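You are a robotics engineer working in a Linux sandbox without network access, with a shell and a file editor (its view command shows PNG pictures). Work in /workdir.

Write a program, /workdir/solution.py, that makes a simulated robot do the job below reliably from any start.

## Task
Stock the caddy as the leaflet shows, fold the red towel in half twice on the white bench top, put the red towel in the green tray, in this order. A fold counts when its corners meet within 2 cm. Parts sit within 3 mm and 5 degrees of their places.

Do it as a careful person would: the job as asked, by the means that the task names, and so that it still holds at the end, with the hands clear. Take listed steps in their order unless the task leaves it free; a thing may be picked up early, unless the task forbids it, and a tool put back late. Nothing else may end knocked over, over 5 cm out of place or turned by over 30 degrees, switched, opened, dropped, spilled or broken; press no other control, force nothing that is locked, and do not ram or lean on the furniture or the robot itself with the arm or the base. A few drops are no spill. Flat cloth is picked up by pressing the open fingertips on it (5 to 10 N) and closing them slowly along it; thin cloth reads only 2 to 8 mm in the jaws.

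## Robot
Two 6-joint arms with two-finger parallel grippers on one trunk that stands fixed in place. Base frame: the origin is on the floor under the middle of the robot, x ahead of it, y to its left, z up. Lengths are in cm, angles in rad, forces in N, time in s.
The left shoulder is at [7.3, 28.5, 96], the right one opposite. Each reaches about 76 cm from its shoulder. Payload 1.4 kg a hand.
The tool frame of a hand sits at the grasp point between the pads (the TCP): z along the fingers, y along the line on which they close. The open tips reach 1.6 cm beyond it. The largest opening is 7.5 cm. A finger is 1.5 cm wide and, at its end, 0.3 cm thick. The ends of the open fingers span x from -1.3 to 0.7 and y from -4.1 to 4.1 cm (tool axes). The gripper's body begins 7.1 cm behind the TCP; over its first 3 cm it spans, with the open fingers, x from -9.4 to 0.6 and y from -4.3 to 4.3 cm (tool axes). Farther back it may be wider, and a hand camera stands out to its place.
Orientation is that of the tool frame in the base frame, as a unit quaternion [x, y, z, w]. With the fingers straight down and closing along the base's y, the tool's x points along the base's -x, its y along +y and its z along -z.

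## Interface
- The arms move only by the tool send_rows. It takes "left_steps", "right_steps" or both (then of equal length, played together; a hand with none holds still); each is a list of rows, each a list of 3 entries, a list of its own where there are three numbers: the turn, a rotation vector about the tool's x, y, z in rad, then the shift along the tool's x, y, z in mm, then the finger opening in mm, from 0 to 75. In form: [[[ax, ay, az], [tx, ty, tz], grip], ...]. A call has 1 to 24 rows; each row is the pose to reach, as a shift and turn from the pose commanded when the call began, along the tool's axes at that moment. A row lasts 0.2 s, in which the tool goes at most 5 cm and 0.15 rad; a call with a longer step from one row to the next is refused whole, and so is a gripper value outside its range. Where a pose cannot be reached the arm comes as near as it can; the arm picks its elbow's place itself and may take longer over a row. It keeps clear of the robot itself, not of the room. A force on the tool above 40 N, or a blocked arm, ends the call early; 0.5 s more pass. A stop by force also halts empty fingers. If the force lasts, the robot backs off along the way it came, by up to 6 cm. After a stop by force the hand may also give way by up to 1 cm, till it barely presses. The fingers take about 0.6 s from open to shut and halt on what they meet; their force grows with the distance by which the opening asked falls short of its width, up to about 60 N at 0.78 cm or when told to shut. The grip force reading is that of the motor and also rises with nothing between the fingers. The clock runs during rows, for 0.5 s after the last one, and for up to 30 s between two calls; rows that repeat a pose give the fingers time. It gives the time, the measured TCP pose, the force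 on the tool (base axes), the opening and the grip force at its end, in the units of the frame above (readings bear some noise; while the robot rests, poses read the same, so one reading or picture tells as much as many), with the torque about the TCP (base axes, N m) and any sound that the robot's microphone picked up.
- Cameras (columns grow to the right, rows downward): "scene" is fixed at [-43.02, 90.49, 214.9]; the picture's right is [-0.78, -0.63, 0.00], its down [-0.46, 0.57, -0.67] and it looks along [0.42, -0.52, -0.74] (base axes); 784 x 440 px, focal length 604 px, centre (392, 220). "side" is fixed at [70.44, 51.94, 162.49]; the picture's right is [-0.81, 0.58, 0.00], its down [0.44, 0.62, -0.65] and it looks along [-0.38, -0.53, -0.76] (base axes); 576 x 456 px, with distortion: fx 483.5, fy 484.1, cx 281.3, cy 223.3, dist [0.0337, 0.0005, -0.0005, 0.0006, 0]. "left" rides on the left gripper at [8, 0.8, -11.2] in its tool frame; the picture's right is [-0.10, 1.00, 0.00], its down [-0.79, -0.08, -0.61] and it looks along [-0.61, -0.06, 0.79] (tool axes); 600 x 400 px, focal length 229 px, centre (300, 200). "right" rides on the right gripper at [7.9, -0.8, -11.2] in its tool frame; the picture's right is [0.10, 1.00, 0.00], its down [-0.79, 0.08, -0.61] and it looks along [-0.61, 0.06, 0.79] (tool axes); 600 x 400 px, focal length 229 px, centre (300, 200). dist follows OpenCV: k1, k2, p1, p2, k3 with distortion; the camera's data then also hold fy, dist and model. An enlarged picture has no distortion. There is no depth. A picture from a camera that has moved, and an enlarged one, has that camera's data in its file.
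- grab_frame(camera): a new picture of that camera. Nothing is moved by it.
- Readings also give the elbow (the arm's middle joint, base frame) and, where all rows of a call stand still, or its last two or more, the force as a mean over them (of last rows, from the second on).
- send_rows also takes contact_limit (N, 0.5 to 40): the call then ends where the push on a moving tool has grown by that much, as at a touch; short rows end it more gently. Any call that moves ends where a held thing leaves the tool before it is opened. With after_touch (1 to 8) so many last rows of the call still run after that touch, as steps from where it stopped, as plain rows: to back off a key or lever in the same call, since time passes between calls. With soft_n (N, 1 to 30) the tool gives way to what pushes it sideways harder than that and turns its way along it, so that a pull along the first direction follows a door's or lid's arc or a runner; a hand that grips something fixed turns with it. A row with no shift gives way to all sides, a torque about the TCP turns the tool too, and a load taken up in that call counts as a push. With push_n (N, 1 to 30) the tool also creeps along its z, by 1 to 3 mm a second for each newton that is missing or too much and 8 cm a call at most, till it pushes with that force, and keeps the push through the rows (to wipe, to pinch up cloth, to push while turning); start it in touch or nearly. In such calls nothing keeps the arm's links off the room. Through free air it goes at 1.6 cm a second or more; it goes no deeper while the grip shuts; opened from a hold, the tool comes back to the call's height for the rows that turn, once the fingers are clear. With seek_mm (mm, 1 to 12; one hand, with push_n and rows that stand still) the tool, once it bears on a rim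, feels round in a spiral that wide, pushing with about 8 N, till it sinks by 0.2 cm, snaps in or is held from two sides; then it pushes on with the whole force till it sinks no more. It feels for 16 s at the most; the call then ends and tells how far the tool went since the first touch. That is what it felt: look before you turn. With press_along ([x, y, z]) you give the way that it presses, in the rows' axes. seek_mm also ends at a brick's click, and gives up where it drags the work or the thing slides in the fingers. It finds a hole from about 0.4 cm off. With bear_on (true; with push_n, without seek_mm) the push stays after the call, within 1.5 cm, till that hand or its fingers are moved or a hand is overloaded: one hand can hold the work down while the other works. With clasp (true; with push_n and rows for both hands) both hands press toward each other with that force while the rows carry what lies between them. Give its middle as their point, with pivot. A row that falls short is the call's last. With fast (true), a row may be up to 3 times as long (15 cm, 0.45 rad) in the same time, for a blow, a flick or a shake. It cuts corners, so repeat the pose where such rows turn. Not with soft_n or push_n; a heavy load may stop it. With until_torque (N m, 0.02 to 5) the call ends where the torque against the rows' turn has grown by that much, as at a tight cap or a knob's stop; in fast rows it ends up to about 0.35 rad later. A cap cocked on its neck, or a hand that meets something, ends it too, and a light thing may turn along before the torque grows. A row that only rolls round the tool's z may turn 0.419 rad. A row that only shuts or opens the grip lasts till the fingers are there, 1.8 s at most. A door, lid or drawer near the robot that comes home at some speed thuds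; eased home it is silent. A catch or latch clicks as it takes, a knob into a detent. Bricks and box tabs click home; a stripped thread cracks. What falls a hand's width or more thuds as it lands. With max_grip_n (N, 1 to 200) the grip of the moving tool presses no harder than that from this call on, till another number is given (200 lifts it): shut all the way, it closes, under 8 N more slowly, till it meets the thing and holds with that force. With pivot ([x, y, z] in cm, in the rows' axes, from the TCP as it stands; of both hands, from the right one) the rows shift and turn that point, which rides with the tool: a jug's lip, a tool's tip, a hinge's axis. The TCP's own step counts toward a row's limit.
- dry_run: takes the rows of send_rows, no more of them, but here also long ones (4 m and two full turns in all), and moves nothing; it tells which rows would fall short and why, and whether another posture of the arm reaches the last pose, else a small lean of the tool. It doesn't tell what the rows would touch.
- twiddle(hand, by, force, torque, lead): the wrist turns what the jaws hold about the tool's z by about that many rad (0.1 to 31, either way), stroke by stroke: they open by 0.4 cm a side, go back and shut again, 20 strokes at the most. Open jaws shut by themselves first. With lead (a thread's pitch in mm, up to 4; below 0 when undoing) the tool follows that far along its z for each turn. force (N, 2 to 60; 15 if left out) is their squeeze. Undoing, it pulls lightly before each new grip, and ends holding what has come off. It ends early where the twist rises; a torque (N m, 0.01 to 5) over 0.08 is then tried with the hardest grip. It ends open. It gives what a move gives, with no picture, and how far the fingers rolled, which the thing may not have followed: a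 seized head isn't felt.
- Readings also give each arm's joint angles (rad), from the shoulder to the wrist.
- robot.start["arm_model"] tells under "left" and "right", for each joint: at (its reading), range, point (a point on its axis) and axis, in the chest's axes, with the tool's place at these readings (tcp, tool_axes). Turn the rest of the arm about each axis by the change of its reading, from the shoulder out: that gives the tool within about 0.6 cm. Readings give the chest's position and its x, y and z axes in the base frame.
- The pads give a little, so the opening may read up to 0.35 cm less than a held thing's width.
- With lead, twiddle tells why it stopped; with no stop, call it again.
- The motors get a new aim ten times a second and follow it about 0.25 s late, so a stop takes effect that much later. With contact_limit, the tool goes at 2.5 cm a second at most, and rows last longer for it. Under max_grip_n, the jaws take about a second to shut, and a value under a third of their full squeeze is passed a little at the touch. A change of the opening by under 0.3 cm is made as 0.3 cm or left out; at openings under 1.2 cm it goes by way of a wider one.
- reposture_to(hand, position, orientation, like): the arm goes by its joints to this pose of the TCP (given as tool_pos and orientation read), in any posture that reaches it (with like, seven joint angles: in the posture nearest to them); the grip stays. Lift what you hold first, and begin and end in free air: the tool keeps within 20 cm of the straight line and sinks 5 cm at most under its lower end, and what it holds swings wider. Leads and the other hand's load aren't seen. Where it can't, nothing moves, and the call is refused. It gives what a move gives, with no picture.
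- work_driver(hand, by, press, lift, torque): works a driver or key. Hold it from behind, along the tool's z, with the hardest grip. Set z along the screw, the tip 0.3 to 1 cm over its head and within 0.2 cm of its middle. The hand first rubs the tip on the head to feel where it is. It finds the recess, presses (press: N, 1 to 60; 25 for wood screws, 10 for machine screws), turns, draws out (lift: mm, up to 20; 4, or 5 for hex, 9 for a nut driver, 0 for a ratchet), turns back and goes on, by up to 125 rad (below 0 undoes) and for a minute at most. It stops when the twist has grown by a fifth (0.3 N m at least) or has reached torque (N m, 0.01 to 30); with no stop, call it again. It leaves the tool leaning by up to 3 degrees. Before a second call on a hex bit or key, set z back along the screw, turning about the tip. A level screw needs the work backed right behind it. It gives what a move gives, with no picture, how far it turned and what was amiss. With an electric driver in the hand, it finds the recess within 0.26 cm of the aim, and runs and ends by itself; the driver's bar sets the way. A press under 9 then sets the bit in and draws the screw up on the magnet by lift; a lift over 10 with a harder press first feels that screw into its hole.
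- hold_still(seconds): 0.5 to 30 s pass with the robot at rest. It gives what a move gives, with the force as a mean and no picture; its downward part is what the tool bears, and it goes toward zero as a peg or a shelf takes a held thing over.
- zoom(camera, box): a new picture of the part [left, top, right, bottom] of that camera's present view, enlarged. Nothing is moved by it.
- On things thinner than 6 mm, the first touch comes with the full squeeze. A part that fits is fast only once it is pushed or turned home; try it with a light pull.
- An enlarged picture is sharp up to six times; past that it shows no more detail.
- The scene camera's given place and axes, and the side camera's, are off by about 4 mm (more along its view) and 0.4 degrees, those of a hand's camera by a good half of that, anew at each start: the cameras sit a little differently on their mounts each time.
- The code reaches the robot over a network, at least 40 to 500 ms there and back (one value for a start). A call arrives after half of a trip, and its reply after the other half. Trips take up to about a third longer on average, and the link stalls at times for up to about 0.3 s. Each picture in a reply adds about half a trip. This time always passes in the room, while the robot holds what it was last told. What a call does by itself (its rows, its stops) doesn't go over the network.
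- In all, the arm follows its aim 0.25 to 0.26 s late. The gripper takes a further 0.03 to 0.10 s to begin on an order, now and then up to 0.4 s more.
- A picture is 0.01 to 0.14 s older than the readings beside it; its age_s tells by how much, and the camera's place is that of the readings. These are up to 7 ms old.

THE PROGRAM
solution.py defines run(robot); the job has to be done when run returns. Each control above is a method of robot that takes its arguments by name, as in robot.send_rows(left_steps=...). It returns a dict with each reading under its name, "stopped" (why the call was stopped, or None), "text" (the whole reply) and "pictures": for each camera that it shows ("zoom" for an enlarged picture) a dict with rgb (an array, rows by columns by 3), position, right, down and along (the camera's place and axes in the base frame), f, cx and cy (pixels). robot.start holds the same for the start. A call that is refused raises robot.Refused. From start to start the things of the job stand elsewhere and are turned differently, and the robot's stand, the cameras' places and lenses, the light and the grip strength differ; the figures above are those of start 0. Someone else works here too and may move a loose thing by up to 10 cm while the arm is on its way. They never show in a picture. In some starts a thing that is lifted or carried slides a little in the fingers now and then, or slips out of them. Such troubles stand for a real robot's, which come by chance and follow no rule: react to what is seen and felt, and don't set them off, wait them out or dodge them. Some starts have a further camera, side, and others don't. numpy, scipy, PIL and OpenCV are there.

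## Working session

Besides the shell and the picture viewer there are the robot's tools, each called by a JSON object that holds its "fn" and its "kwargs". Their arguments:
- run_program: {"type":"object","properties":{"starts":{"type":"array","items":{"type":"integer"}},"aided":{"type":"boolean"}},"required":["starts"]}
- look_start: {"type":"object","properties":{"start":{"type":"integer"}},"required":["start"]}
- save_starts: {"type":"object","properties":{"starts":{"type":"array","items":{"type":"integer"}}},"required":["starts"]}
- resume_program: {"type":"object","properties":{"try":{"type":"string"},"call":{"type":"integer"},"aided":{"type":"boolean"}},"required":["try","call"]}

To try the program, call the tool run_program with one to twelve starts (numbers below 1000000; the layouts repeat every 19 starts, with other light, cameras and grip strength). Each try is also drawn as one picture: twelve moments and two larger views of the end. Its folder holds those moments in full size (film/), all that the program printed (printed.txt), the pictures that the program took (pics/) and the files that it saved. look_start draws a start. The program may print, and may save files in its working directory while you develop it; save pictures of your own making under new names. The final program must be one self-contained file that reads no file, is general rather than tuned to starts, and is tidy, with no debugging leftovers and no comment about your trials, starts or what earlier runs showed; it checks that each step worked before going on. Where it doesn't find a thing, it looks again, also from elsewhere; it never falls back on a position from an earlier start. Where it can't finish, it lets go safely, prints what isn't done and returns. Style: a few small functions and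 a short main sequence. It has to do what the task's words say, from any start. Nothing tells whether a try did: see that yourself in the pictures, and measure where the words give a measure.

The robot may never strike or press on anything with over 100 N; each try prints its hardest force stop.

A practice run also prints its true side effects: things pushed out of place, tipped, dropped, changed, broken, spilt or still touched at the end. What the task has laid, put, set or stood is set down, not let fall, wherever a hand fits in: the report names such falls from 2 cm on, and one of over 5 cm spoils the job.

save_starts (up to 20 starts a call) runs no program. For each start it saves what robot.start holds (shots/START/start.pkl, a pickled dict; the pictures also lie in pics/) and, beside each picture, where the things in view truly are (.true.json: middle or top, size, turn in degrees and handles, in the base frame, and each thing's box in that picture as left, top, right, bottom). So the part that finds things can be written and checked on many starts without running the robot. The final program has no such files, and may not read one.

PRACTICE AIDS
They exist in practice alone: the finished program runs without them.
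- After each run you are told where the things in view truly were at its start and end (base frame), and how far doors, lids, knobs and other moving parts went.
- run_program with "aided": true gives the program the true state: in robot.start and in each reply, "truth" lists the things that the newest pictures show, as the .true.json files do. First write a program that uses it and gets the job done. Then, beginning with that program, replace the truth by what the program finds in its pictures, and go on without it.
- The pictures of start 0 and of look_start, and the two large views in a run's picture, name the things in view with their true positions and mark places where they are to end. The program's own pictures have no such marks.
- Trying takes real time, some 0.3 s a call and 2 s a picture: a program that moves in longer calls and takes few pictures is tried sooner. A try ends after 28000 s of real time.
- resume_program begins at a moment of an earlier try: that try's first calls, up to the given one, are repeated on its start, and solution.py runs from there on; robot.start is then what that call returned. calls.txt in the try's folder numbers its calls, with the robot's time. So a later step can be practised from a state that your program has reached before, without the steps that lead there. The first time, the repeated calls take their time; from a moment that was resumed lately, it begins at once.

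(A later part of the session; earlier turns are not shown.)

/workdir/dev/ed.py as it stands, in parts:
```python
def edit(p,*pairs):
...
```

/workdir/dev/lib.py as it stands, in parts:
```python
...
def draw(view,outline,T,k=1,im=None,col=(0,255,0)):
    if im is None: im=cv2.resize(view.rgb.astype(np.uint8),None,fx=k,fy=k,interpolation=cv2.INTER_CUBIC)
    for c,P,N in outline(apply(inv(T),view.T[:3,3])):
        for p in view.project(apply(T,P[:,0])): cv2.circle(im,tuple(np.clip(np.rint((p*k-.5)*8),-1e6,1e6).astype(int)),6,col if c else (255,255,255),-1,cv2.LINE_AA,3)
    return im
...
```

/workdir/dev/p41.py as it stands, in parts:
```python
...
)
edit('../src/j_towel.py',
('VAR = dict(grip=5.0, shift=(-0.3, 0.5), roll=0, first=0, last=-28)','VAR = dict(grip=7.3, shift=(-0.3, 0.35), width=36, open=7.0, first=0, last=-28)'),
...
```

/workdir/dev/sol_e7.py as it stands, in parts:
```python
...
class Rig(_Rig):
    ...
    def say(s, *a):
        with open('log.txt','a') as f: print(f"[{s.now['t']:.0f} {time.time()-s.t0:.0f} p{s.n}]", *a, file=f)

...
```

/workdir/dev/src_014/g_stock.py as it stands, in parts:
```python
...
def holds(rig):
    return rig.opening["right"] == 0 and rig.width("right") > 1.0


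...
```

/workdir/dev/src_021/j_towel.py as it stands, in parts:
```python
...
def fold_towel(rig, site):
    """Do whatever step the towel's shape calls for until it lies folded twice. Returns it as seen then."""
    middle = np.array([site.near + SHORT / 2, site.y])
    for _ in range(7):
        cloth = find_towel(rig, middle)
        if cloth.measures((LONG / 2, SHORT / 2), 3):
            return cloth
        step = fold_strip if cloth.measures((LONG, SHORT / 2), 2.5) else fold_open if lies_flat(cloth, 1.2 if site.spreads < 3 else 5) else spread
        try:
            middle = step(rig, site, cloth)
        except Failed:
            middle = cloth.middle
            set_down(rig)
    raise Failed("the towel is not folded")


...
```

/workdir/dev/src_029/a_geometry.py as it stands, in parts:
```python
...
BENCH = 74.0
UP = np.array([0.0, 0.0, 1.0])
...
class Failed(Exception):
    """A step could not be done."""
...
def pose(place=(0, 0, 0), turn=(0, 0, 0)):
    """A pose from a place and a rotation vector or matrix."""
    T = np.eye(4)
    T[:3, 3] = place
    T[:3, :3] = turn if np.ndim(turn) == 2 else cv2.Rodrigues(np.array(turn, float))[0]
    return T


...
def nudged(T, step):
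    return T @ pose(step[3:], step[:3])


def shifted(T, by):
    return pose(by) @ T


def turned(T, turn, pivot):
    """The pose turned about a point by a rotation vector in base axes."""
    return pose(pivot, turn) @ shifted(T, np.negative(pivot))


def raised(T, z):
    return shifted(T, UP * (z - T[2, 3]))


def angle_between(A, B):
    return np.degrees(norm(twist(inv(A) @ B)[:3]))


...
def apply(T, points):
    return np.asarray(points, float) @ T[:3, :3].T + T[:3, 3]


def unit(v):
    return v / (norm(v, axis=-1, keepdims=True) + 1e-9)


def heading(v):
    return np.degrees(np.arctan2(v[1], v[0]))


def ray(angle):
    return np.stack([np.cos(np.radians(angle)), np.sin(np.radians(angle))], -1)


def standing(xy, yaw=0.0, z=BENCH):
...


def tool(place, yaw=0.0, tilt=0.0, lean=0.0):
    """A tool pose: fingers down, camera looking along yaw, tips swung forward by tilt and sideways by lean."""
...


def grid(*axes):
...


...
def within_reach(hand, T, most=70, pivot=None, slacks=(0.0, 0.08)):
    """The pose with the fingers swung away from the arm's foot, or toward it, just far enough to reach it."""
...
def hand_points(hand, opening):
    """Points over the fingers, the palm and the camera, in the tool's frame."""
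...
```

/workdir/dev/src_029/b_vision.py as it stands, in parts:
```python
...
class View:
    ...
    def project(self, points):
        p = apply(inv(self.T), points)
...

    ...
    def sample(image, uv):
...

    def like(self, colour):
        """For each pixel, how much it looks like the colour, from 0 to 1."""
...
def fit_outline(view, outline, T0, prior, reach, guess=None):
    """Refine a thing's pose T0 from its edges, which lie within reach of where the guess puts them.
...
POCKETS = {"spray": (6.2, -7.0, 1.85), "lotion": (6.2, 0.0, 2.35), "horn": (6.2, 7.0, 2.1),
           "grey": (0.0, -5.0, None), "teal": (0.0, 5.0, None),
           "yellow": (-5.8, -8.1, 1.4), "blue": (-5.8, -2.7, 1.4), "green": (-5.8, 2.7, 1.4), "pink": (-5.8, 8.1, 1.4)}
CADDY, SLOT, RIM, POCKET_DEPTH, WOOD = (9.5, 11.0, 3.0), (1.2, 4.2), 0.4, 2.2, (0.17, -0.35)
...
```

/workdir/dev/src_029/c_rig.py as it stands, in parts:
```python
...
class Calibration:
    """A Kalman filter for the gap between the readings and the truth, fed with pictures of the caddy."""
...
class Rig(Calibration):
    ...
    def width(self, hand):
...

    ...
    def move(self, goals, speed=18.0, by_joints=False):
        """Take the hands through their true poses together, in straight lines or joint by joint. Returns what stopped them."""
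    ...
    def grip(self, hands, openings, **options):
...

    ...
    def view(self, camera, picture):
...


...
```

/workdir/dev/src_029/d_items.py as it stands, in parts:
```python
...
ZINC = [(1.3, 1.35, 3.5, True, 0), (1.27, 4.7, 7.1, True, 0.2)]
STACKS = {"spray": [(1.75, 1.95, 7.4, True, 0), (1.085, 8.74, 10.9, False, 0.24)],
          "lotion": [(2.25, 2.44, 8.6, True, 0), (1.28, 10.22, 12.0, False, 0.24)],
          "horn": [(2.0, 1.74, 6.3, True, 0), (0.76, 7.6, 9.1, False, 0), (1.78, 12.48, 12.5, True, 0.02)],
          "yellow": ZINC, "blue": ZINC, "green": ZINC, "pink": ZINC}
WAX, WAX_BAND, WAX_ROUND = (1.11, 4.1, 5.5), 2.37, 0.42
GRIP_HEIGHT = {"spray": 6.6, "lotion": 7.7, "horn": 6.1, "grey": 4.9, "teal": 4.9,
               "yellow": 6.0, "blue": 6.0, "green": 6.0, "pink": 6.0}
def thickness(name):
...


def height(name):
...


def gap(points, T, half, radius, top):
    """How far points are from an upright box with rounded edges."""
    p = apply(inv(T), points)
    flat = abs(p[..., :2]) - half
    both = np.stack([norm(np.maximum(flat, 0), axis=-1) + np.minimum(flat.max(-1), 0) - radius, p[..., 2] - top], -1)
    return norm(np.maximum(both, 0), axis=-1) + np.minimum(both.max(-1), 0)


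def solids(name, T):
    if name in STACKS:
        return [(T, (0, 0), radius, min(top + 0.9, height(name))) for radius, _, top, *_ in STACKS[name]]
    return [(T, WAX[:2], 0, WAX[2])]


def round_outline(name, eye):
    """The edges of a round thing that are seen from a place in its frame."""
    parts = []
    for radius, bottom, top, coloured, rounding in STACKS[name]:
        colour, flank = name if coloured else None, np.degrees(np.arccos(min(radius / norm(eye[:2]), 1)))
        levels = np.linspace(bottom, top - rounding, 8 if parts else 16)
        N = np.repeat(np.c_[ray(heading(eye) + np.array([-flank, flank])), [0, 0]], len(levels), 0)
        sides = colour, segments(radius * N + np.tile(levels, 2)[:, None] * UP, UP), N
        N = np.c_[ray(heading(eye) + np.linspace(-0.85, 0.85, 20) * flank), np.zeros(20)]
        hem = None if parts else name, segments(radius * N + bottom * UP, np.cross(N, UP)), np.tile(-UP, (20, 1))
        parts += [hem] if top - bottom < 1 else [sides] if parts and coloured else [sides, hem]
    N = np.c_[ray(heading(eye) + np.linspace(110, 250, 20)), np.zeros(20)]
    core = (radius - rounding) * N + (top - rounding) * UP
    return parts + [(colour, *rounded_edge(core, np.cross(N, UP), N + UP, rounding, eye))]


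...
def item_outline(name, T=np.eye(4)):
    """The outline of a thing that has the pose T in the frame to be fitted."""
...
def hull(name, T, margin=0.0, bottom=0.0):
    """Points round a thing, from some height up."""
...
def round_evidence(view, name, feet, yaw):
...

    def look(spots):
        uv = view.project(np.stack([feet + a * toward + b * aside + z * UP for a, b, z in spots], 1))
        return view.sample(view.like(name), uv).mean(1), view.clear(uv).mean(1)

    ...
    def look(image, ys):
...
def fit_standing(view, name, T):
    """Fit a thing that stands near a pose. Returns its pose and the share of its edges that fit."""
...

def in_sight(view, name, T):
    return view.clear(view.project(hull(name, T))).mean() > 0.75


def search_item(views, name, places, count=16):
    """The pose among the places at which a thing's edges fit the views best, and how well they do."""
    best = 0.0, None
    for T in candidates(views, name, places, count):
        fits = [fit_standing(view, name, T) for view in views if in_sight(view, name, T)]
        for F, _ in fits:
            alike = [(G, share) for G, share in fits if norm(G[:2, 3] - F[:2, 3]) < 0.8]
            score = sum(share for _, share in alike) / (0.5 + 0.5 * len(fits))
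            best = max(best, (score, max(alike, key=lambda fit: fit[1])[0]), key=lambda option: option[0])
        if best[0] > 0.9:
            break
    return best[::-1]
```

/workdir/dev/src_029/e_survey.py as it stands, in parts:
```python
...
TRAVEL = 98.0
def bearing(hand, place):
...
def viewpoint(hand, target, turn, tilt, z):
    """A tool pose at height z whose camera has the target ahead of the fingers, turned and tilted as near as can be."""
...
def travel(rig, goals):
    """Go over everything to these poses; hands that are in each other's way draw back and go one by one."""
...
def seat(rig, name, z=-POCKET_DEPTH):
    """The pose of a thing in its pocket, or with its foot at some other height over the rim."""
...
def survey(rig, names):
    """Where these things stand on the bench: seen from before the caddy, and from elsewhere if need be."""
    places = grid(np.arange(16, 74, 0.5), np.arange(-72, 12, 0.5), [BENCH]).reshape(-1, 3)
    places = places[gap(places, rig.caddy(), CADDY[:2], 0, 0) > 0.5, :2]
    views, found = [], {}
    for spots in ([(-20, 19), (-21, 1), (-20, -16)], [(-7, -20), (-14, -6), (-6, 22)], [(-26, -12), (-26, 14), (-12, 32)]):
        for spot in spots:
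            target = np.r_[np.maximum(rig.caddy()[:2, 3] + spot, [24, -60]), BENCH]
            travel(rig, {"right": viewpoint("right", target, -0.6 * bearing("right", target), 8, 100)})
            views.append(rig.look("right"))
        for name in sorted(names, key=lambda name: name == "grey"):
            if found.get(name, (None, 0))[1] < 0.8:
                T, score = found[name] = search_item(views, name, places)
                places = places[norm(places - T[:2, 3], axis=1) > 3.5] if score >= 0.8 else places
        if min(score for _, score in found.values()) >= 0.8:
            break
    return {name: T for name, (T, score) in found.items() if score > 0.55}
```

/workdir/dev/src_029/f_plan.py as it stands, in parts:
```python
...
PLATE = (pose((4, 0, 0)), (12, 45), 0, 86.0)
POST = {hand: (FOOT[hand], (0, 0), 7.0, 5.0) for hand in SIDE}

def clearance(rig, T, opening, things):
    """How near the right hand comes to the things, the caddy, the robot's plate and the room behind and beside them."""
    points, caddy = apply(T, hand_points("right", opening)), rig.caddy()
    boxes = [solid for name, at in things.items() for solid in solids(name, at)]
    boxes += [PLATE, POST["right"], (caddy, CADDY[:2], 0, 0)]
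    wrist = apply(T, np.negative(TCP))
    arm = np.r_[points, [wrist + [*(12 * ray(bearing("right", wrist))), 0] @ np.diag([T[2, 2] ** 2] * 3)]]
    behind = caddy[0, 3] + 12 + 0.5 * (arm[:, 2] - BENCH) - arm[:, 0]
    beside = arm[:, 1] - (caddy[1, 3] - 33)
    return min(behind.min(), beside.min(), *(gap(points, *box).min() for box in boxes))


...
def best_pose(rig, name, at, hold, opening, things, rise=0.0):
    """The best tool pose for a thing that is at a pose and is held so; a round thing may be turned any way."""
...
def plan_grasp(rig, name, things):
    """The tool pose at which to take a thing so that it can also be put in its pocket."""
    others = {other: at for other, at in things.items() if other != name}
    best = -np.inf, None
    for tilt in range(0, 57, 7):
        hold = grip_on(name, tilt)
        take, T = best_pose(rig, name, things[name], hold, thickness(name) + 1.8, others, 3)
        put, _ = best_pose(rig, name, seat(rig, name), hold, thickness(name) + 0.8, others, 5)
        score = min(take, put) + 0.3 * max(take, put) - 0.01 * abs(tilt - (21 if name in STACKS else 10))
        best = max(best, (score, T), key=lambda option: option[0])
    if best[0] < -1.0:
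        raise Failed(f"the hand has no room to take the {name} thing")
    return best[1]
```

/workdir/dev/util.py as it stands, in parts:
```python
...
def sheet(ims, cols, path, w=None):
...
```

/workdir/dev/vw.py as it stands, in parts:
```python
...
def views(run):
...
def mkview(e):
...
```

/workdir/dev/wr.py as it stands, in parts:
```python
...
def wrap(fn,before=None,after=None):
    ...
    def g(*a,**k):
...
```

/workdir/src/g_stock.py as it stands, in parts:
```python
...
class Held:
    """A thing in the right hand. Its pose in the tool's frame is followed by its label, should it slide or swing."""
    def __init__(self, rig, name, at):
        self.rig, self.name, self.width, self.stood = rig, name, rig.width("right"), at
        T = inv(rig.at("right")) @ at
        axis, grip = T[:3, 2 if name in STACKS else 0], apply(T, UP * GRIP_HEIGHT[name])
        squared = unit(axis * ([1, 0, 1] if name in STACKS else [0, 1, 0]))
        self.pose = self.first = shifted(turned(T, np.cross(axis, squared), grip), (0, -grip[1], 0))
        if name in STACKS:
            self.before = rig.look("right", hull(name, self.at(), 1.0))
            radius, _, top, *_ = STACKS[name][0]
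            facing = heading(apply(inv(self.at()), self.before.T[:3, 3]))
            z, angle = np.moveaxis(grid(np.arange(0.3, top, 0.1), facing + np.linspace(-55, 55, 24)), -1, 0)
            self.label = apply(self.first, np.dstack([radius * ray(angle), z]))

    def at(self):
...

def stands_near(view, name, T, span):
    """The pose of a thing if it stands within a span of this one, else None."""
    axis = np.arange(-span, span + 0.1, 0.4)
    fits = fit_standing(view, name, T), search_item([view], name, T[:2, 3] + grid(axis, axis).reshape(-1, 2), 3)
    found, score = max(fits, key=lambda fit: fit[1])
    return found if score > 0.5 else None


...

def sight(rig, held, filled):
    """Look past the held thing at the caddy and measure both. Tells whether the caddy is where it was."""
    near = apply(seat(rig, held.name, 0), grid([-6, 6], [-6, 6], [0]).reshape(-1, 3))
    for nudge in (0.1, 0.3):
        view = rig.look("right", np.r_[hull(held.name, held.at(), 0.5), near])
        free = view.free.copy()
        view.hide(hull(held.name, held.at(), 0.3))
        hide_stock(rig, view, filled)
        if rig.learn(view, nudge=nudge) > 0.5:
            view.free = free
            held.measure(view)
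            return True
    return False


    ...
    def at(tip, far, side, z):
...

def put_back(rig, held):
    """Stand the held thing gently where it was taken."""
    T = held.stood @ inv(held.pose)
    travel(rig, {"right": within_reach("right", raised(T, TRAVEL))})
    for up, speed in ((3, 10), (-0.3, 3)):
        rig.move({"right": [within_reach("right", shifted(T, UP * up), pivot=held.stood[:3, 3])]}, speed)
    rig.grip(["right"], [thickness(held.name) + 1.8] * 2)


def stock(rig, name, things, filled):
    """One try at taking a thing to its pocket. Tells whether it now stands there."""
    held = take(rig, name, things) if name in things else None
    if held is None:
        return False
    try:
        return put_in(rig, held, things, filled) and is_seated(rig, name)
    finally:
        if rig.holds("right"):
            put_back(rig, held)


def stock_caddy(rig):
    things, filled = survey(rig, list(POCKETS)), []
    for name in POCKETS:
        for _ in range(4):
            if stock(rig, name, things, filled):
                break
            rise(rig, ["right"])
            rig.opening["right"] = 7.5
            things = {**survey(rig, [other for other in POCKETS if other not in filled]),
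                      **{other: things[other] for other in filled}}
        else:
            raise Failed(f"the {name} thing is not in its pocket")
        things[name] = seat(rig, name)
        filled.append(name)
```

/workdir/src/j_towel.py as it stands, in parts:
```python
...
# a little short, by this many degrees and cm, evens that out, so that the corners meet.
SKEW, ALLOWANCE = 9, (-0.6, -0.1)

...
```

```bash
cd /workdir/dev; cat vw.py; python3 vw.py 030_start226 "n in (41,42,43,44,45,46,50,51)" 4 260; cat ed.py; grep -n "fit_standing\|search_item\|candidates\|_evidence\|solids(" *.py | grep -v "^p[0-9]\|^q[0-9]\|^t[0-9]" | cut -c1-140 | head -20
```

```text
from lib import *
import sys
def views(run):
    out=[]
    with open(glob.glob(f'/workdir/runs/{run}')[0]+'/views.pkl','rb') as f:
        while True:
            try: out.append(pickle.load(f))
            except EOFError: return out
def img(e): return cv2.imdecode(e['png'],1)
def mkview(e):
    v=View(e['cam'],dict(e['pic'],rgb=img(e)),e['T'],e['white'])
    if e['cam'] in SIDE: v.hide_hand(inv(e['mounts'][e['cam']]),e['now'][e['cam']+'_width'])
    return v
def tile(i,label,H=300):
    h,w=i.shape[:2]
    if w>1.5*h: i=i[:,(w-int(1.5*h))//2:][:,:int(1.5*h)]
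    i=cv2.resize(i,(int(i.shape[1]*H/h),H),interpolation=cv2.INTER_AREA).copy();cv2.putText(i,label,(5,16),0,.5,(255,255,0),1);return i
if __name__=='__main__':
    ims=[]
    for run in sys.argv[1].split(','):
        for e in views(run):
            n,tag,cam=e['n'],e['tag'],e['cam'];name=e['extra'].get('name')
            if eval(sys.argv[2]): ims.append(tile(img(e),f"{run.split('t')[-1]}:{n} {cam} {tag}",int(sys.argv[4]) if len(sys.argv)>4 else 260))
    sheet(ims,int(sys.argv[3]) if len(sys.argv)>3 else 4,'/workdir/v/a.png');print(len(ims))
8
def edit(p,*pairs):
    s=open(p).read()
    for a,b in pairs:
        if isinstance(a,tuple):
            i=s.index(a[0]);j=s.index(a[1],i) if a[1] else len(s);s=s[:i]+b+s[j:]
        else:
            assert s.count(a)==1,(p,a,s.count(a));s=s.replace(a,b)
    open(p,'w').write(s)
sol_e5.py:551:def solids(name, T):
sol_e5.py:619:def round_evidence(view, name, feet, yaw):
sol_e5.py:637:def wax_evidence(view, name, feet, yaw):
sol_e5.py:654:def candidates(views, name, places, count):
sol_e5.py:663:        found = np.array([(round_evidence if name in STACKS else wax_evidence)(view, name, feet, yaw) for view in views])
sol_e5.py:674:def fit_standing(view, name, T):
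sol_e5.py:687:def search_item(views, name, places, count=3):
sol_e5.py:690:    for T in candidates(views, name, places, count):
sol_e5.py:691:        fits = [fit_standing(view, name, T) for view in views if in_sight(view, name, T)]
sol_e5.py:800:                T, score = found[name] = search_item(views, name, places)
sol_e5.py:816:    boxes = [solid for name, at in things.items() for solid in solids(name, at)]
sol_e5.py:866:    fits = fit_standing(view, name, T), search_item([view], name, T[:2, 3] + grid(axis, axis).reshape(-1, 2))
sol_e6.py:553:def solids(name, T):
sol_e6.py:621:def round_evidence(view, name, feet, yaw):
sol_e6.py:639:def wax_evidence(view, name, feet, yaw):
sol_e6.py:656:def candidates(views, name, places, count):
sol_e6.py:665:        found = np.array([(round_evidence if name in STACKS else wax_evidence)(view, name, feet, yaw) for view in views])
sol_e6.py:676:def fit_standing(view, name, T):
sol_e6.py:689:def search_item(views, name, places, count=3):
sol_e6.py:692:    for T in candidates(views, name, places, count):
```

View /workdir/v/a.png

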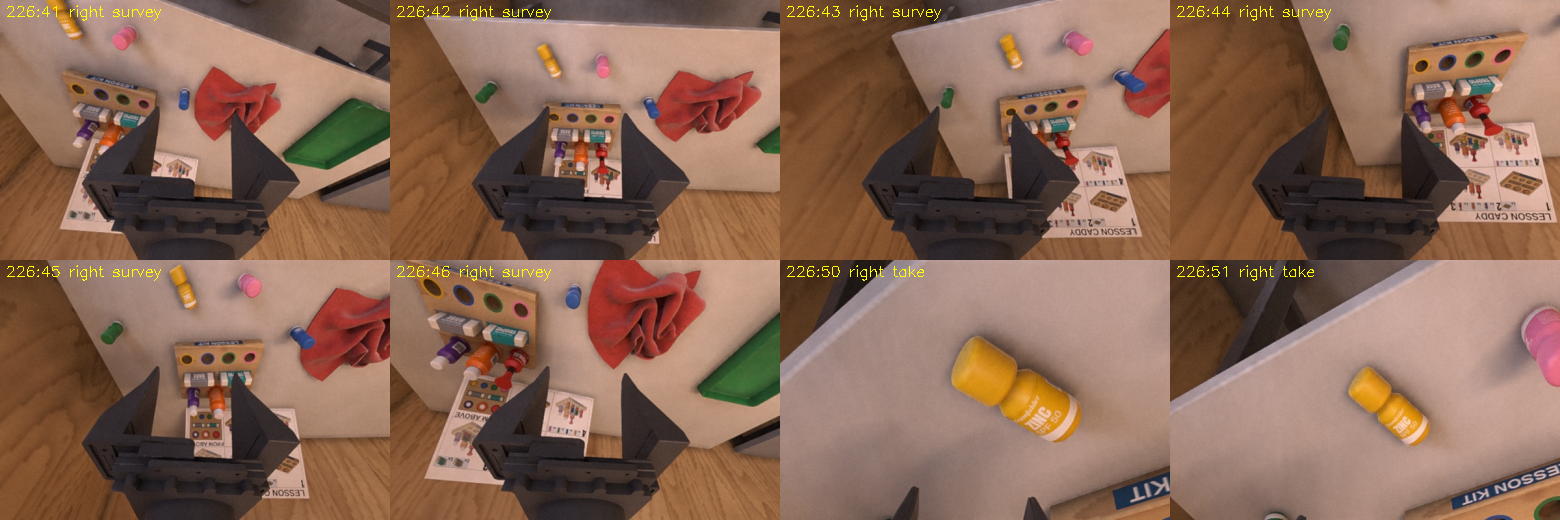

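```bash
cd /workdir; cp -r src dev/src_030; cd dev; cat > p49.py <<'EOF'
from ed import edit
edit('../src/d_items.py',
('''def gap(points, T, half, radius, top):
    """How far points are from an upright box with rounded edges."""
    p = apply(inv(T), points)
    flat = abs(p[..., :2]) - half
    both = np.stack([norm(np.maximum(flat, 0), axis=-1) + np.minimum(flat.max(-1), 0) - radius, p[..., 2] - top], -1)
''','''def lying(name, xy, yaw):
    """The pose of a round thing on its side, with its middle over a place and its top toward a direction."""
    return standing(xy, yaw, BENCH + thickness(name) / 2) @ pose((-MIDDLE, 0, 0), (0, np.pi / 2, 0))


def fallen(T):
    return T[2, 2] < 0.5


def middle_of(T):
    return apply(T, UP * MIDDLE)


def gap(points, T, half, radius, top, bottom=-np.inf):
    """How far points are from a box whose upright edges are rounded."""
    p = apply(inv(T), points)
    flat, beyond = abs(p[..., :2]) - half, np.maximum(p[..., 2] - top, bottom - p[..., 2])
    both = np.stack([norm(np.maximum(flat, 0), axis=-1) + np.minimum(flat.max(-1), 0) - radius, beyond], -1)
'''),
("min(top + 0.9, height(name))) for radius, _, top, *_ in STACKS[name]]\n    return [(T, WAX","min(top + 0.9, height(name)), 0) for radius, _, top, *_ in STACKS[name]]\n    return [(T, WAX"),
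("WAX, WAX_BAND, WAX_ROUND = (1.11, 4.1, 5.5), 2.37, 0.42\n","WAX, WAX_BAND, WAX_ROUND, MIDDLE = (1.11, 4.1, 5.5), 2.37, 0.42, 5.0\n"),
("    N = np.c_[ray(heading(eye) + np.linspace(110, 250, 20)), np.zeros(20)]","    N = np.c_[ray(heading(eye) + 180 * (eye[2] > top) + np.linspace(-70, 70, 20)), np.zeros(20)]"),
(('def round_evidence','    def look(spots)'),'''def round_evidence(view, name, feet, R):
    """How much a round thing, turned so, seems to have its foot at each place, and how much of it is in sight there."""
    radius, bottom, top, *_ = STACKS[name][0]
    top = height(name) if STACKS[name] is ZINC else top
    aside = unit(np.cross(R[:, 2], view.T[:3, 3] - feet))
    toward = np.cross(aside, R[:, 2])

'''),
("b * aside + z * UP for a, b, z in spots","b * aside + z * R[:, 2] for a, b, z in spots"),
('''def wax_evidence(view, name, feet, yaw):
    """The same for a wax block: a coloured band between two pale ends."""
    R = standing((0, 0), yaw)[:3, :3]
''','''def wax_evidence(view, name, feet, R):
    """The same for a wax block: a coloured band between two pale ends."""
'''),
(('def candidates','def in_sight'),'''def stances(name, on_side):
    """The ways in which a thing may stand, or lie on its side, at the origin."""
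    if on_side:
        return [lying(name, (0, 0), yaw) for yaw in range(0, 360, 15)]
    return [standing((0, 0), yaw) for yaw in ([0] if name in STACKS else range(0, 180, 10))]


def candidates(views, name, places, count, ways):
    """The poses among the places and stances, well apart, at which the views show most of a thing's colours."""
    places = np.c_[places, np.zeros(len(places))]
    middles = places[:, None] + middle_of(ways[0])
    places = places[sum(view.sample(view.like(name), view.project(middles))[:, 0] for view in views) > 0.15]
    if not len(places):
        return []
    evidence, scores = round_evidence if name in STACKS else wax_evidence, []
    for way in ways:
        found = np.array([evidence(view, name, places + way[:3, 3], way[:3, :3]) for view in views])
        weight = np.clip(found[:, 1] * 2.5 - 1.5, 0, 1)
        scores.append((found[:, 0] * weight).sum(0) / (weight.sum(0) + 0.5))
    scores, poses = np.array(scores), []
    while len(poses) < count and scores.max() > 0.1:
        k, i = np.unravel_index(scores.argmax(), scores.shape)
        poses.append(shifted(ways[k], places[i]))
        alike = [way[:3, 2] @ ways[k][:3, 2] > 0 for way in ways]
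        scores[np.ix_(alike, norm(places - places[i], axis=1) < (1.3 if name in STACKS else 1.8))] = 0
    return poses


def fit_resting(view, name, T):
    """Fit a thing that rests on the bench near a pose. Returns its pose and the share of its edges that fit."""
    axes = np.kron(np.eye(2), T[:3, :3])
    spread = [0.006, 0.006, 0.15 * (fallen(T) or name not in STACKS), 1.0, 1.0, 0.15]
    x, _, share = fit_outline(view, item_outline(name), T, axes.T @ np.diag(np.square(spread)) @ axes, 0.7)
    F = nudged(T, x)
    if fallen(T):
        return lying(name, middle_of(F), heading(F[:, 2])), share
    return standing(apply(F, UP * GRIP_HEIGHT[name]), heading(F[:, 0])), share


'''),
("def search_item(views, name, places, count=16):","def search_item(views, name, places, count=16, on_side=False):"),
("in candidates(views, name, places, count):\n        fits = [fit_standing(","in candidates(views, name, places, count, stances(name, on_side)):\n        fits = [fit_resting("),
)
edit('../src/e_survey.py',
('''"""Where these things stand on the bench: seen''','''"""Where these things stand, or lie, on the bench: seen'''),
('''            break
    return {name: T for name, (T, score) in found.items() if score > 0.55}''','''            break
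    for name in [name for name in names if name in STACKS and found[name][1] < 0.8]:
        found[name] = max(found[name], search_item(views, name, places, on_side=True), key=lambda option: option[1])
    return {name: T for name, (T, score) in found.items() if score > 0.55}'''),
)
edit('../src/g_stock.py',("fits = fit_standing(view","fits = fit_resting(view"))
edit('../src/j_towel.py',("9, (-0.6, -0.1)","9, (-0.5, -0.3)"))
EOF
PYTHONPATH=. python3 p49.py; cat lib.py; cat tab.py | cut -c1-100 | head -5; cat wr.py; cat e12.py | head -70
```

```text
import glob
from util import load,truth,sheet,pic,pickle,Image,json
for _f in sorted(glob.glob('/workdir/src/[a-y]_*.py')): exec(compile(open(_f).read(),_f,'exec'))
np.set_printoptions(precision=2,suppress=True,linewidth=170)
def camT(c): return pose(c['position'],Rotation.from_matrix(np.stack([c['right'],c['down'],c['along']],1)).as_matrix())
def bench_of(s): return np.array([t for t in truth(s) if t['name']=='white bench top'][0]['top'])
def draw(view,outline,T,k=1,im=None,col=(0,255,0)):
    if im is None: im=cv2.resize(view.rgb.astype(np.uint8),None,fx=k,fy=k,interpolation=cv2.INTER_CUBIC)
    for c,P,N in outline(apply(inv(T),view.T[:3,3])):
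        for p in view.project(apply(T,P[:,0])): cv2.circle(im,tuple(np.clip(np.rint((p*k-.5)*8),-1e6,1e6).astype(int)),6,col if c else (255,255,255),-1,cv2.LINE_AA,3)
    return im
ORDER=['horn','lotion','spray','teal','grey','pink','green','blue','yellow']
def true_items(s):
    """true start places by colour name (union over the cameras' lists)"""
    best=max((truth(s,c) for c in ('scene','side','right','left')),key=lambda T:sum(t['name'].split()[-1] in('horn','bottle','can','block','stick') for t in T))
    T=[t for t in best if t['name'].split()[-1] in('horn','bottle','can','block','stick')]
    assert len(T)==9,s
    return {n:standing(t['centre'],t['yaw']+90) for n,t in zip(ORDER,T)}
def rd(r,h): return pose(r[h+'_tool_pos'],Rotation.from_quat(r[h+'_orientation']).as_matrix())
class FakeRobot:
    def __init__(s,start): s.start=start
def bounds(name,T,m=0): return hull(name,T,m,-m)

TAB={0: {'key': [18.6, -63.1, 27.3, -1.2], 'B': [56.6, -3.0], 'items': {'horn': [(30.0), (-32.8), -9
def layout(robot):
    tr=robot.start['truth'];B=[t for t in tr if t['name']=='white bench top'][0]['top'][:2]
    def cost(s):

KIND={'horn':'signal horn','lotion':'sun lotion bottle','spray':'sting spray can','teal':'lesson wax block','grey':'lesson wax block'}
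def true_rel(rig,name):
    "true centre of the nearest such item, relative to its seat's centre, in the true caddy frame"
    tr=rig.now.get('truth') or [];c=[t for t in tr if t['name']=='lesson caddy' and 'centre' in t]
    if c: rig.tc=standing(c[0]['centre'],c[0]['yaw']+90,77)
    c=[t for t in tr if t['name']==KIND.get(name,'face zinc stick')]
    if not c or not hasattr(rig,'tc'): return None
    f=lambda t:apply(inv(rig.tc),t['centre'])-[*POCKETS[name][:2],height(name)/2]
    t=min(c,key=lambda t:norm(f(t)[:2]));return f(t),t['tilt']
def wrap(fn,before=None,after=None):
    f=globals()[fn]
    def g(*a,**k):
        if before: before(*a,**k)
        r=f(*a,**k)
        if after: after(r,*a,**k)
        return r
    globals()[fn]=g
def _tag(t):
    def b(rig,name=None,*a,**k): rig.tag=t;rig.extra['name']=name if isinstance(name,str) else None
    return b
wrap('survey',_tag('survey'),lambda r,rig,names:rig.say('survey',{k:v[:2,3].round(1).tolist() for k,v in r.items()}))
def _tk(rig,name,things): rig.tag='take';rig.extra=dict(name=name,things=dict(things))
wrap('take',_tk,lambda r,rig,name,things:rig.say('take',name,r is not None,rig.width('right'),rig.now['right_gripper_force'],'moved',(things[name]-rig.extra['things'][name])[:2,3],'tilt',round(np.degrees(np.arcsin(-rig.at('right')[2,0])))))
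def _sb(rig,held,filled): rig.tag='sight';rig.extra.update(name=held.name,item=held.pose,first=held.first,filled=list(filled))
def _sa(r,rig,held,filled):
    if not r: return rig.say('  sight NO CADDY')
    name=held.name;I=inv(seat(rig,name,0))@held.at();t=true_rel(rig,name)
    rig.say('  sight',name,'foot',foot(rig,held),'dheld',(held.pose-held.first)[:3,3],round(angle_between(held.pose,held.first),1),'err',t and apply(I,UP*height(name)/2)-UP*height(name)/2-t[0],'tilt',round(np.degrees(np.arccos(min(I[2,2],1))),1),t and t[1])
wrap('sight',_sb,_sa)
def _lb(rig,held,aim,*a): rig.trace=lambda:foot(rig,held);rig.traced=[];rig.how='tip %s'%a[0] if a else 'low'
def _la(r,rig,held): rig.trace=None;rig.say('  lower',r,held.name,rig.how,getattr(rig,'inj',None),' '.join(str(v) for v in rig.traced[-3:]),'true',true_rel(rig,held.name));rig.inj=None
wrap('lower_in',_lb);wrap('tip_in',_lb);wrap('push_home',None,_la)
wrap('is_seated',_tag('seated'),lambda r,rig,name:rig.say('  seated',r,true_rel(rig,name)))
wrap('refind_caddy',lambda rig,*a:rig.say('REFIND'))

wrap('look_again',None,lambda r,rig,name,T:rig.say('LOOKAGAIN',name,None if r is None else (r-T)[:2,3]))
wrap('put_back',lambda rig,held:rig.say('PUTBACK',held.name))

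_slip=Held.slip
def _sl(s,view):
    r=_slip(s,view);x=twist(r)
    if norm(x*[10,10,10,1,1,1])>.25: s.rig.say('  SLID',s.name,x)
    return r
Held.slip=_sl
_mv=Rig.move
def _m(s,*a,**k):
    r=_mv(s,*a,**k)
    if r and 'blocked' in r: s.say('BLOCKED',s.tag,traceback.extract_stack()[-2].name,traceback.extract_stack()[-3].name)
    return r
Rig.move=_m
def tcorn(rig):
    t=[t for t in rig.now.get('truth') or [] if t['name']=='red towel']
    if t: rig.tw=t[0]
    return apply(rig.off,rig.tw['own_corners']) if hasattr(rig,'tw') else np.zeros((4,3))
def spread_of(C): return max(norm((a-b)[:2]) for a in C for b in C)
def rel(C): return ' '.join('(%.1f %.1f %.1f)'%(*(c-C.mean(0))[:2],c[2]-74) for c in C)
def report(rig,tag):
    C=tcorn(rig);rig.say(tag,'w',rig.width('left'),rig.width('right'),' | '.join(' '.join('%.1f'%v for v in c) for c in C),getattr(rig,'tw',{}).get('lies_open'),getattr(rig,'tw',{}).get('top_z'),'tips',*[tips(rig,h).round(1) for h in SIDE if rig.opening[h]<7.4]);return C
def stage(fn):
    f=globals()[fn]
    def g(rig,*a,**k):
        rig.tag=fn;rig.say('>',fn)
        try: r=f(rig,*a,**k)
        except Failed as e: report(rig,'FAIL %s %s'%(fn,e));raise
        C=report(rig,'<'+fn);rig.tag='after '+fn
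        if fn=='fold_open': rig.say('F1',rig.var,(C[1]-C[0]).round(1),(C[2]-C[3]).round(1));zooms(rig,C,'zoom1')
        if fn=='fold_strip': rig.say('F2 %.1f'%spread_of(C),rel(C),'dT',(C[2:].mean(0)-C[:2].mean(0))[:2])
        if fn=='lay_in_tray': rig.say('END %.1f'%spread_of(C),rel(C),'K',C.mean(0)[:2]-rig.trayc)
        return r
    globals()[fn]=g
def zooms(rig,C,tag): pass
for fn in ('spread','fetch','fold_open','fold_strip','lay_in_tray'): stage(fn)
def _ft(r,rig,middle):
    C=tcorn(rig);rig.say('SEE area %.0f'%r.area,r.size,'yaw %.1f'%r.yaw,r.middle,r.whole,'flat',lies_flat(r,1.2),[round(float(norm(r.corners(1)[h]-r.corners(-1)[h])),1) for h in SIDE],'far',*[r.far_corner(s)[0]-C[k,:2] for s,k in((1,1),(-1,2))])
wrap('find_towel',None,_ft)
wrap('find_tray',None,lambda r,rig:rig.say('TRAY',r.middle-rig.trayc,r.size,round(r.yaw,1),r.whole))
wrap('bench_edge',_tag('edge'),lambda r,rig,y:rig.say('EDGE',round(r,1),round(rig.B[0]-37.5,1)))
def _pb(rig,spots,*a):
    C=report(rig,'  prepinch')
    if rig.tag=='spread': rig.say('  aim',[round(float(np.degrees(np.arcsin(-rig.at(h)[2,0])))) for h in spots],*[(int(k),v[0]-C[k,:2]) for v in spots.values() for k in [norm(C[:,:2]-v[0],axis=1).argmin()]])
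    elif rig.tag=='fold_open': rig.say('  aim',*[round(float((spots[h][0]-C[k,:2])@unit(np.array([1,-1])*(C[1]-C[2])[[1,0]])),2) for h,k in(('left',1),('right',2))])
wrap('pinch',_pb,lambda r,rig,*a:report(rig,'  pinched'))
wrap('nip',lambda rig,hand,edge,inward,*a:rig.say('  nip',edge,inward,'rel',edge-tcorn(rig)[:,:2][2]),lambda r,rig,*a:report(rig,'  nipped'))
def _cb(r,rig,stages,speed):
    if speed!=5 and speed!=15: report(rig,'  carried')
wrap('carry',None,_cb)
def _p0(rig,poses,depth): rig.trace=lambda:' '.join('%.1f/%.0f'%(tips(rig,h)[2]-74,rig.borne(h)) for h in poses);rig.traced=[]
def _p1(r,rig,poses,depth): rig.trace=None;rig.say('  press',*poses,' | '.join(rig.traced[1:]))
wrap('press',_p0,_p1)
def _cal(r,rig):
    s=layout(rig.robot);i=ST.index(s) if s in ST else s
    rig.var=variant(i);globals().update(rig.var)
    rig.off=rig.caddy()@inv(standing(np.add(TAB[s]['B'],[-8.5,-37.5]),0,77));rig.say('layout',s,rig.var,rig.off[:2,3])
    rig.B=apply(rig.off,[*TAB[s]['B'],74])[:2];rig.trayc=rig.B+[-17,36]
wrap('calibrate',_tag('cal'),_cal)
def _st(r,rig): rig.say('STOCKED');rig.extra=dict(off=rig.off);rig.tag='start'
wrap('stock_caddy',None,_st)
wrap('withdraw',lambda rig:rig.say('DONE'))
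ST=[18,2,1,5,10,9,13,16,17,7,0,15]
def variant(i): return dict(early=[0,55,70][i%3])
```

```bash
cd /workdir/dev; cat > p50.py <<'EOF'
from ed import edit
edit('../src/f_plan.py',
(('def clearance','    wrist = apply'),'''def obstacles(rig, things):
    fixed = [PLATE, POST["right"], (rig.caddy(), CADDY[:2], 0, 0)]
    return fixed + [solid for name, at in things.items() for solid in solids(name, at)]


def clearance(rig, T, opening, things):
    """How near the right hand comes to the obstacles, the bench and the room behind and beside them."""
    points, caddy = apply(T, hand_points("right", opening)), rig.caddy()
'''),
("    return min(behind.min(), beside.min(), *(gap(points, *box).min() for box in boxes))",
 "    below = 4 * (points[:, 2] - BENCH)\n    return min(behind.min(), beside.min(), below.min(), *(gap(points, *box).min() for box in obstacles(rig, things)))"),
('''        raise Failed(f"the hand has no room to take the {name} thing")
    return best[1]
''','''        raise Failed(f"the hand has no room to take the {name} thing")
    return best[1]


def free_rests(rig, name, near, others):
    """Free poses on the bench near a place for a round thing: upright, and on its side with its top toward the arm."""
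    places = sorted(near[:2] + grid([0, 5, 10], np.arange(-15, 16, 5)).reshape(-1, 2), key=lambda xy: norm(xy - near[:2]))
    places = [xy for xy in places if rig.caddy()[1, 3] - 27 < xy[1] <= max(rig.caddy()[1, 3] + 16, near[1])]
    for rests in ([standing(xy) for xy in places], [lying(name, xy, bearing("right", xy) + 180) for xy in places]):
        yield from [T for T in rests if min(gap(hull(name, T), *box).min() for box in obstacles(rig, others)) > 3][:4]


def plan_righting(rig, name, things):
    """The tool pose at which to take a fallen thing, and the one at which to set it down: upright, or else lying handier."""
    others = {other: at for other, at in things.items() if other != name}
    opening, best = thickness(name) + 1.8, (-np.inf, None, None)
    for tilt in (-48, -56, 58, 65, -80, 90, 110):
        hold = tool(UP * (GRIP_HEIGHT[name] - 0.5), 90, tilt) @ pose((0, 0, min(thickness(name) / 2 - 2.3, 0)))
        take, grasp = best_pose(rig, name, things[name], hold, opening, others, 3)
        for rest in free_rests(rig, name, middle_of(things[name]), others) if take > 0 else ():
            put, T = best_pose(rig, name, rest, hold, opening, others, 3)
            best = max(best, (min(take, put) / (4 if fallen(rest) else 1), grasp, T), key=lambda option: option[0])
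    if best[0] <= 0:
        raise Failed(f"the hand has no room to stand the {name} thing up")
    return best[1:]
'''))
edit('../src/g_stock.py',
("        self.rig, self.name, self.width, self.stood = rig, name, rig.width(\"right\"), at\n","        self.rig, self.name, self.width, self.stood = rig, name, rig.width(\"right\"), at\n"),
(('def stands_near','def sight'),'''def rests_near(view, name, T, span):
    """The pose of a thing if it rests within a span of this one, else None."""
    axis = np.arange(-span, span + 0.1, 0.4)
    places = middle_of(T)[:2] + grid(axis, axis).reshape(-1, 2)
    fits = [fit_resting(view, name, T)] + [search_item([view], name, places, 3, on_side) for on_side in {False, fallen(T)}]
    found, score = max(fits, key=lambda fit: fit[1])
    return found if score > 0.5 else None


def look_again(rig, name, T):
    """Where a thing is now, seen from a little farther off; None if it is not near its old pose."""
    travel(rig, {"right": viewpoint("right", middle_of(T) - UP * MIDDLE, 0, 12, TRAVEL)})
    return rests_near(rig.look("right", hull(name, T, 6)), name, T, 4)


def come_over(rig, T):
    """Go over everything and down to a tool pose. Returns what stopped the hand."""
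    return travel(rig, {"right": within_reach("right", raised(T, TRAVEL))}) or rig.move({"right": [T]})


def close_on(rig, name, grasp, top):
    """Come down past a thing's top and grip it. Tells whether the fingers hold it."""
    for z in (top + 2.2, grasp[2, 3] + 1, grasp[2, 3]):
        if rig.move({"right": [within_reach("right", raised(grasp, z))]}, 8):
            return False
    rig.grip(["right"], [0], max_grip_n=40)
    if abs(rig.width("right") - thickness(name)) > 0.5:
        rig.grip(["right"], [thickness(name) + 1.8])
    return rig.holds("right")


def take(rig, name, things):
    """Grip a thing where it stands. Returns it as held, or None if it was not there."""
    grasp = plan_grasp(rig, name, things)
    above = within_reach("right", raised(grasp, BENCH + height(name) + 3.5))
    rig.opening["right"] = thickness(name) + 1.8
    if come_over(rig, above):
        return None
    found = rests_near(rig.look("right", hull(name, things[name], 2.5)), name, things[name], 1.6)
    if found is None:
        found = look_again(rig, name, things[name])
        if found is None or norm((found - things[name])[:2, 3]) > 1.6:
            return None
        rig.move({"right": [within_reach("right", raised(above, TRAVEL))]}, by_joints=True)
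    turn = 0 if name in STACKS else (heading(found[:, 0]) - heading(things[name][:, 0]) + 90) % 180 - 90
    grasp = shifted(turned(grasp, UP * np.radians(turn), things[name][:3, 3]), (found - things[name])[:3, 3])
    things[name] = found
    return Held(rig, name, found) if close_on(rig, name, grasp, BENCH + height(name)) else None


def put_down(rig, name, T):
    """Set the held thing gently on the bench, at this tool pose."""
    travel(rig, {"right": within_reach("right", raised(T, TRAVEL))})
    for up, speed in ((3, 10), (1, 5), (-0.4, 3)):
        rig.move({"right": [within_reach("right", shifted(T, UP * up))]}, speed)
    rig.grip(["right"], [thickness(name) + 0.6, thickness(name) + 1.8, thickness(name) + 1.8])


def stand_up(rig, name, things):
    """Take a round thing that has fallen over and stand it on the bench, or turn it so that this can be done next."""
    found = look_again(rig, name, things[name])
    if found is not None and fallen(found):
        grasp, rest = plan_righting(rig, name, {**things, name: found})
        rig.opening["right"], top = thickness(name) + 1.8, BENCH + thickness(name)
        if not come_over(rig, within_reach("right", raised(grasp, top + 5))) and close_on(rig, name, grasp, top):
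            put_down(rig, name, rest)


'''),
(('def put_back','def stock('),''),
("    held = take(rig, name, things) if name in things else None\n","    held = stand_up(rig, name, things) if fallen(things[name]) else take(rig, name, things)\n"),
("            put_back(rig, held)","            put_down(rig, name, held.stood @ inv(held.pose))"),
("        for _ in range(4):\n            if stock(rig","        for _ in range(7):\n            if name in things and stock(rig"),
)
edit('../src/g_stock.py',
('''    held = stand_up(rig, name, things) if fallen(things[name]) else take(rig, name, things)
''','''    if fallen(things[name]):
        stand_up(rig, name, things)
        return False
    held = take(rig, name, things)
'''))
edit('wr.py',("wrap('put_back',lambda rig,held:rig.say('PUTBACK',held.name))","wrap('put_down',lambda rig,name,T:rig.say('PUTDOWN',name,T[:3,3],T[:3,2]))\nwrap('stand_up',lambda rig,name,things:(setattr(rig,'tag','standup'),rig.say('STANDUP',name,middle_of(things[name]),round(heading(things[name][:,2])))))\nwrap('close_on',None,lambda r,rig,name,g,top:rig.tag=='standup' and rig.say('  close_on',r,rig.width('right'),g[:3,3],g[:3,2],(rig.at('right')-g)[:3,3],round(angle_between(g,rig.at('right')),1)))"))
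EOF
PYTHONPATH=. python3 p50.py; cat > q50.py <<'EOF'
from vw import *
import time
E=views('030_start226')
for k in (41,52,63,74):
    V=[mkview(e) for e in E if k<=e['n']<k+9]
    places = grid(np.arange(16, 74, 0.5), np.arange(-72, 12, 0.5)).reshape(-1, 2)
    t=time.time();T,s=search_item(V,'yellow',places);t1=time.time()-t
    F,f=search_item(V,'yellow',places,on_side=True)
    print(k,T[:2,3],round(s,2),'|',apply(F,UP*3.55),round(heading(F[:,2])),round(f,2),round(t1,1),round(time.time()-t-t1,1))
v=mkview(E[51]);G=rests_near(v,'yellow',F,4);print(apply(G,UP*3.55),heading(G[:,2]),fit_resting(v,'yellow',G)[1])
R=lying('yellow',apply(G,UP*2.1),heading(G[:,2])+180);print('flipped',fit_resting(v,'yellow',R)[1],[round(fit_resting(w,'yellow',R)[1],2) for w in V],[round(fit_resting(w,'yellow',G)[1],2) for w in V])
print([t for t in E[51]['truth'] if 'zinc' in t['name']][-1])
sheet([draw(v,item_outline('yellow'),G,1)],1,'/workdir/v/a.png')
EOF
python3 q50.py
```

```text
41 [ 29.14 -44.24] 0.71 | [ 31.52 -43.13  75.3 ] -157 1.52 1.1 0.8
52 [ 28.97 -44.31] 0.65 | [ 31.43 -43.21  75.3 ] -157 1.5 0.9 0.8
63 [ 47.84 -43.87] 0.63 | [ 31.44 -43.18  75.3 ] -157 1.48 1.0 0.8
74 [ 47.96 -43.82] 0.74 | [ 31.51 -43.16  75.3 ] -156 1.43 1.0 0.8
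[ 31.43 -43.12  75.3 ] -156.65545416392408 0.839447021484375
flipped 0.6022727489471436 [0.6, 0.34, 0.74, 0.0, 0.57, 0.0, 0.65, 0.69, 0.0] [0.82, 0.72, 0.99, 0.0, 0.83, 0.0, 0.9, 0.78, 0.0]
{'name': 'face zinc stick', 'centre': [31.9, -43.0, 75.3], 'size': [2.6, 2.6, 7.1], 'yaw': 113.0, 'tilt': 90, 'foot_top_z': [73.9, 76.7]}
```

View /workdir/v/a.png

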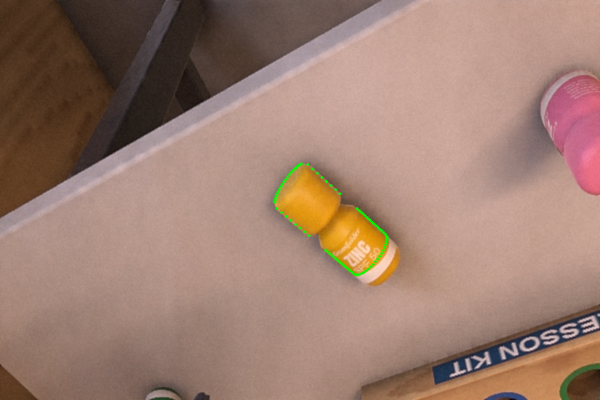

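```bash
cd /workdir/dev; cat > q51.py <<'EOF'
from vw import *
from multiprocessing import Pool
def job(d):
    E=[e for e in views(d) if e['tag']=='survey'][:3]
    V=[mkview(e) for e in E];c=Calibration(None);c.errors=E[0]['errors']
    places = grid(np.arange(16, 74, 0.5), np.arange(-72, 12, 0.5), [BENCH]).reshape(-1, 3)
    places = places[gap(places, c.caddy(), CADDY[:2], 0, 0) > 0.5, :2]
    out=[]
    for n in STACKS:
        T,s=search_item(V,n,places);F,f=search_item(V,n,places,on_side=True)
        out.append((d,n,round(s,2),round(f,2)))
    return out
D=[p.split('/')[-1] for p in sorted(glob.glob('/workdir/runs/02[89]_*')+glob.glob('/workdir/runs/030_*'))]
with Pool(4) as p: R=sum(p.map(job,D),[])
S=np.array([r[2:] for r in R]);print(len(S),np.percentile(S[:,0],[0,5,25,50]),np.percentile(S[:,1],[50,75,95,100]))
for r in R:
    if r[3]>r[2]-0.15: print(r)
EOF
nproc; time python3 q51.py
cat > q52.py <<'EOF'
from vw import *
import time
class R_:
    def __init__(s,xy): s.c=standing(xy,0,77)
    def caddy(s): return s.c
for B in ((51.6,7),(61.6,2),(71.6,12)):
    rig=R_(np.add(B,(-8.5,-37.5)))
    for name in ('yellow','horn'):
        things={n:seat(rig,n) for n in list(POCKETS)[:list(POCKETS).index(name)]}
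        for off in ((-22,-8),(-16,12)):
            xy=rig.c[:2,3]+off;o=[];t=time.time()
            for yaw in range(0,360,30):
                T=lying(name,xy,yaw)
                try:
                    g,p=plan_righting(rig,name,{**things,name:T});I=p@inv(g)@T
                    h=inv(T)@g;o.append('%s%d'%('L' if fallen(I) else 'S',round(np.degrees(np.arctan2(-h[2,0],-h[2,2])))))
                except Failed: o.append('--')
            print(B,name,xy,*o,round((time.time()-t)/12,1))
EOF
time python3 q52.py
```

```text
2
252 [0.56 0.91 1.12 1.23] [0.56 0.62 0.7  0.86]
('028_start173', 'green', 0.56, 0.43)
('029_start198', 'horn', 0.62, 0.69)
('030_start211', 'green', 0.57, 0.6)
('030_start214', 'horn', 0.59, 0.51)
(51.6, 7) yellow [ 21.1 -38.5] S65 S65 S58 L-80 -- -- -- -- L-80 L-80 S58 S65 0.5
(51.6, 7) yellow [ 27.1 -18.5] S65 S65 S58 S58 S-56 -- -- -- S-56 S-56 S-56 -- 0.5
(51.6, 7) horn [ 21.1 -38.5] S65 S65 S58 L-80 -- -- -- -- -- L-80 S58 S65 0.4
(51.6, 7) horn [ 27.1 -18.5] -- -- S58 S58 S-56 -- -- -- S-56 S-56 S-56 -- 0.5
(61.6, 2) yellow [ 31.1 -43.5] S65 S65 S58 S-56 S-56 L-80 L-80 S-56 S58 S58 S58 S65 1.2
(61.6, 2) yellow [ 37.1 -23.5] S65 S65 S58 S58 S58 S-56 S-48 S-48 S-56 S65 S65 -- 0.7
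(61.6, 2) horn [ 31.1 -43.5] S65 S65 S58 S-56 S-56 L-80 L-80 S-56 S58 S58 S58 S65 1.0
(61.6, 2) horn [ 37.1 -23.5] -- -- S58 S58 S65 S-48 S-48 S-48 S-56 S-56 -- -- 0.6
(71.6, 12) yellow [ 41.1 -33.5] S65 S65 S58 S65 S-56 S-48 S-48 S-48 S-56 S58 S58 S65 1.3
(71.6, 12) yellow [ 47.1 -13.5] -- -- -- S65 S65 S-48 S-48 S-48 S-48 S-56 S-56 -- 0.6
(71.6, 12) horn [ 41.1 -33.5] S65 S65 S58 S65 S-56 S-48 S-48 S-48 S-56 S65 S58 S65 1.1
(71.6, 12) horn [ 47.1 -13.5] -- -- -- S65 S65 S-48 S-48 S-48 S-48 S-56 S-56 -- 0.5
real	2m5.091s
user	4m4.045s
sys	0m2.421s

real	1m46.326s
user	1m42.387s
sys	0m0.096s
```

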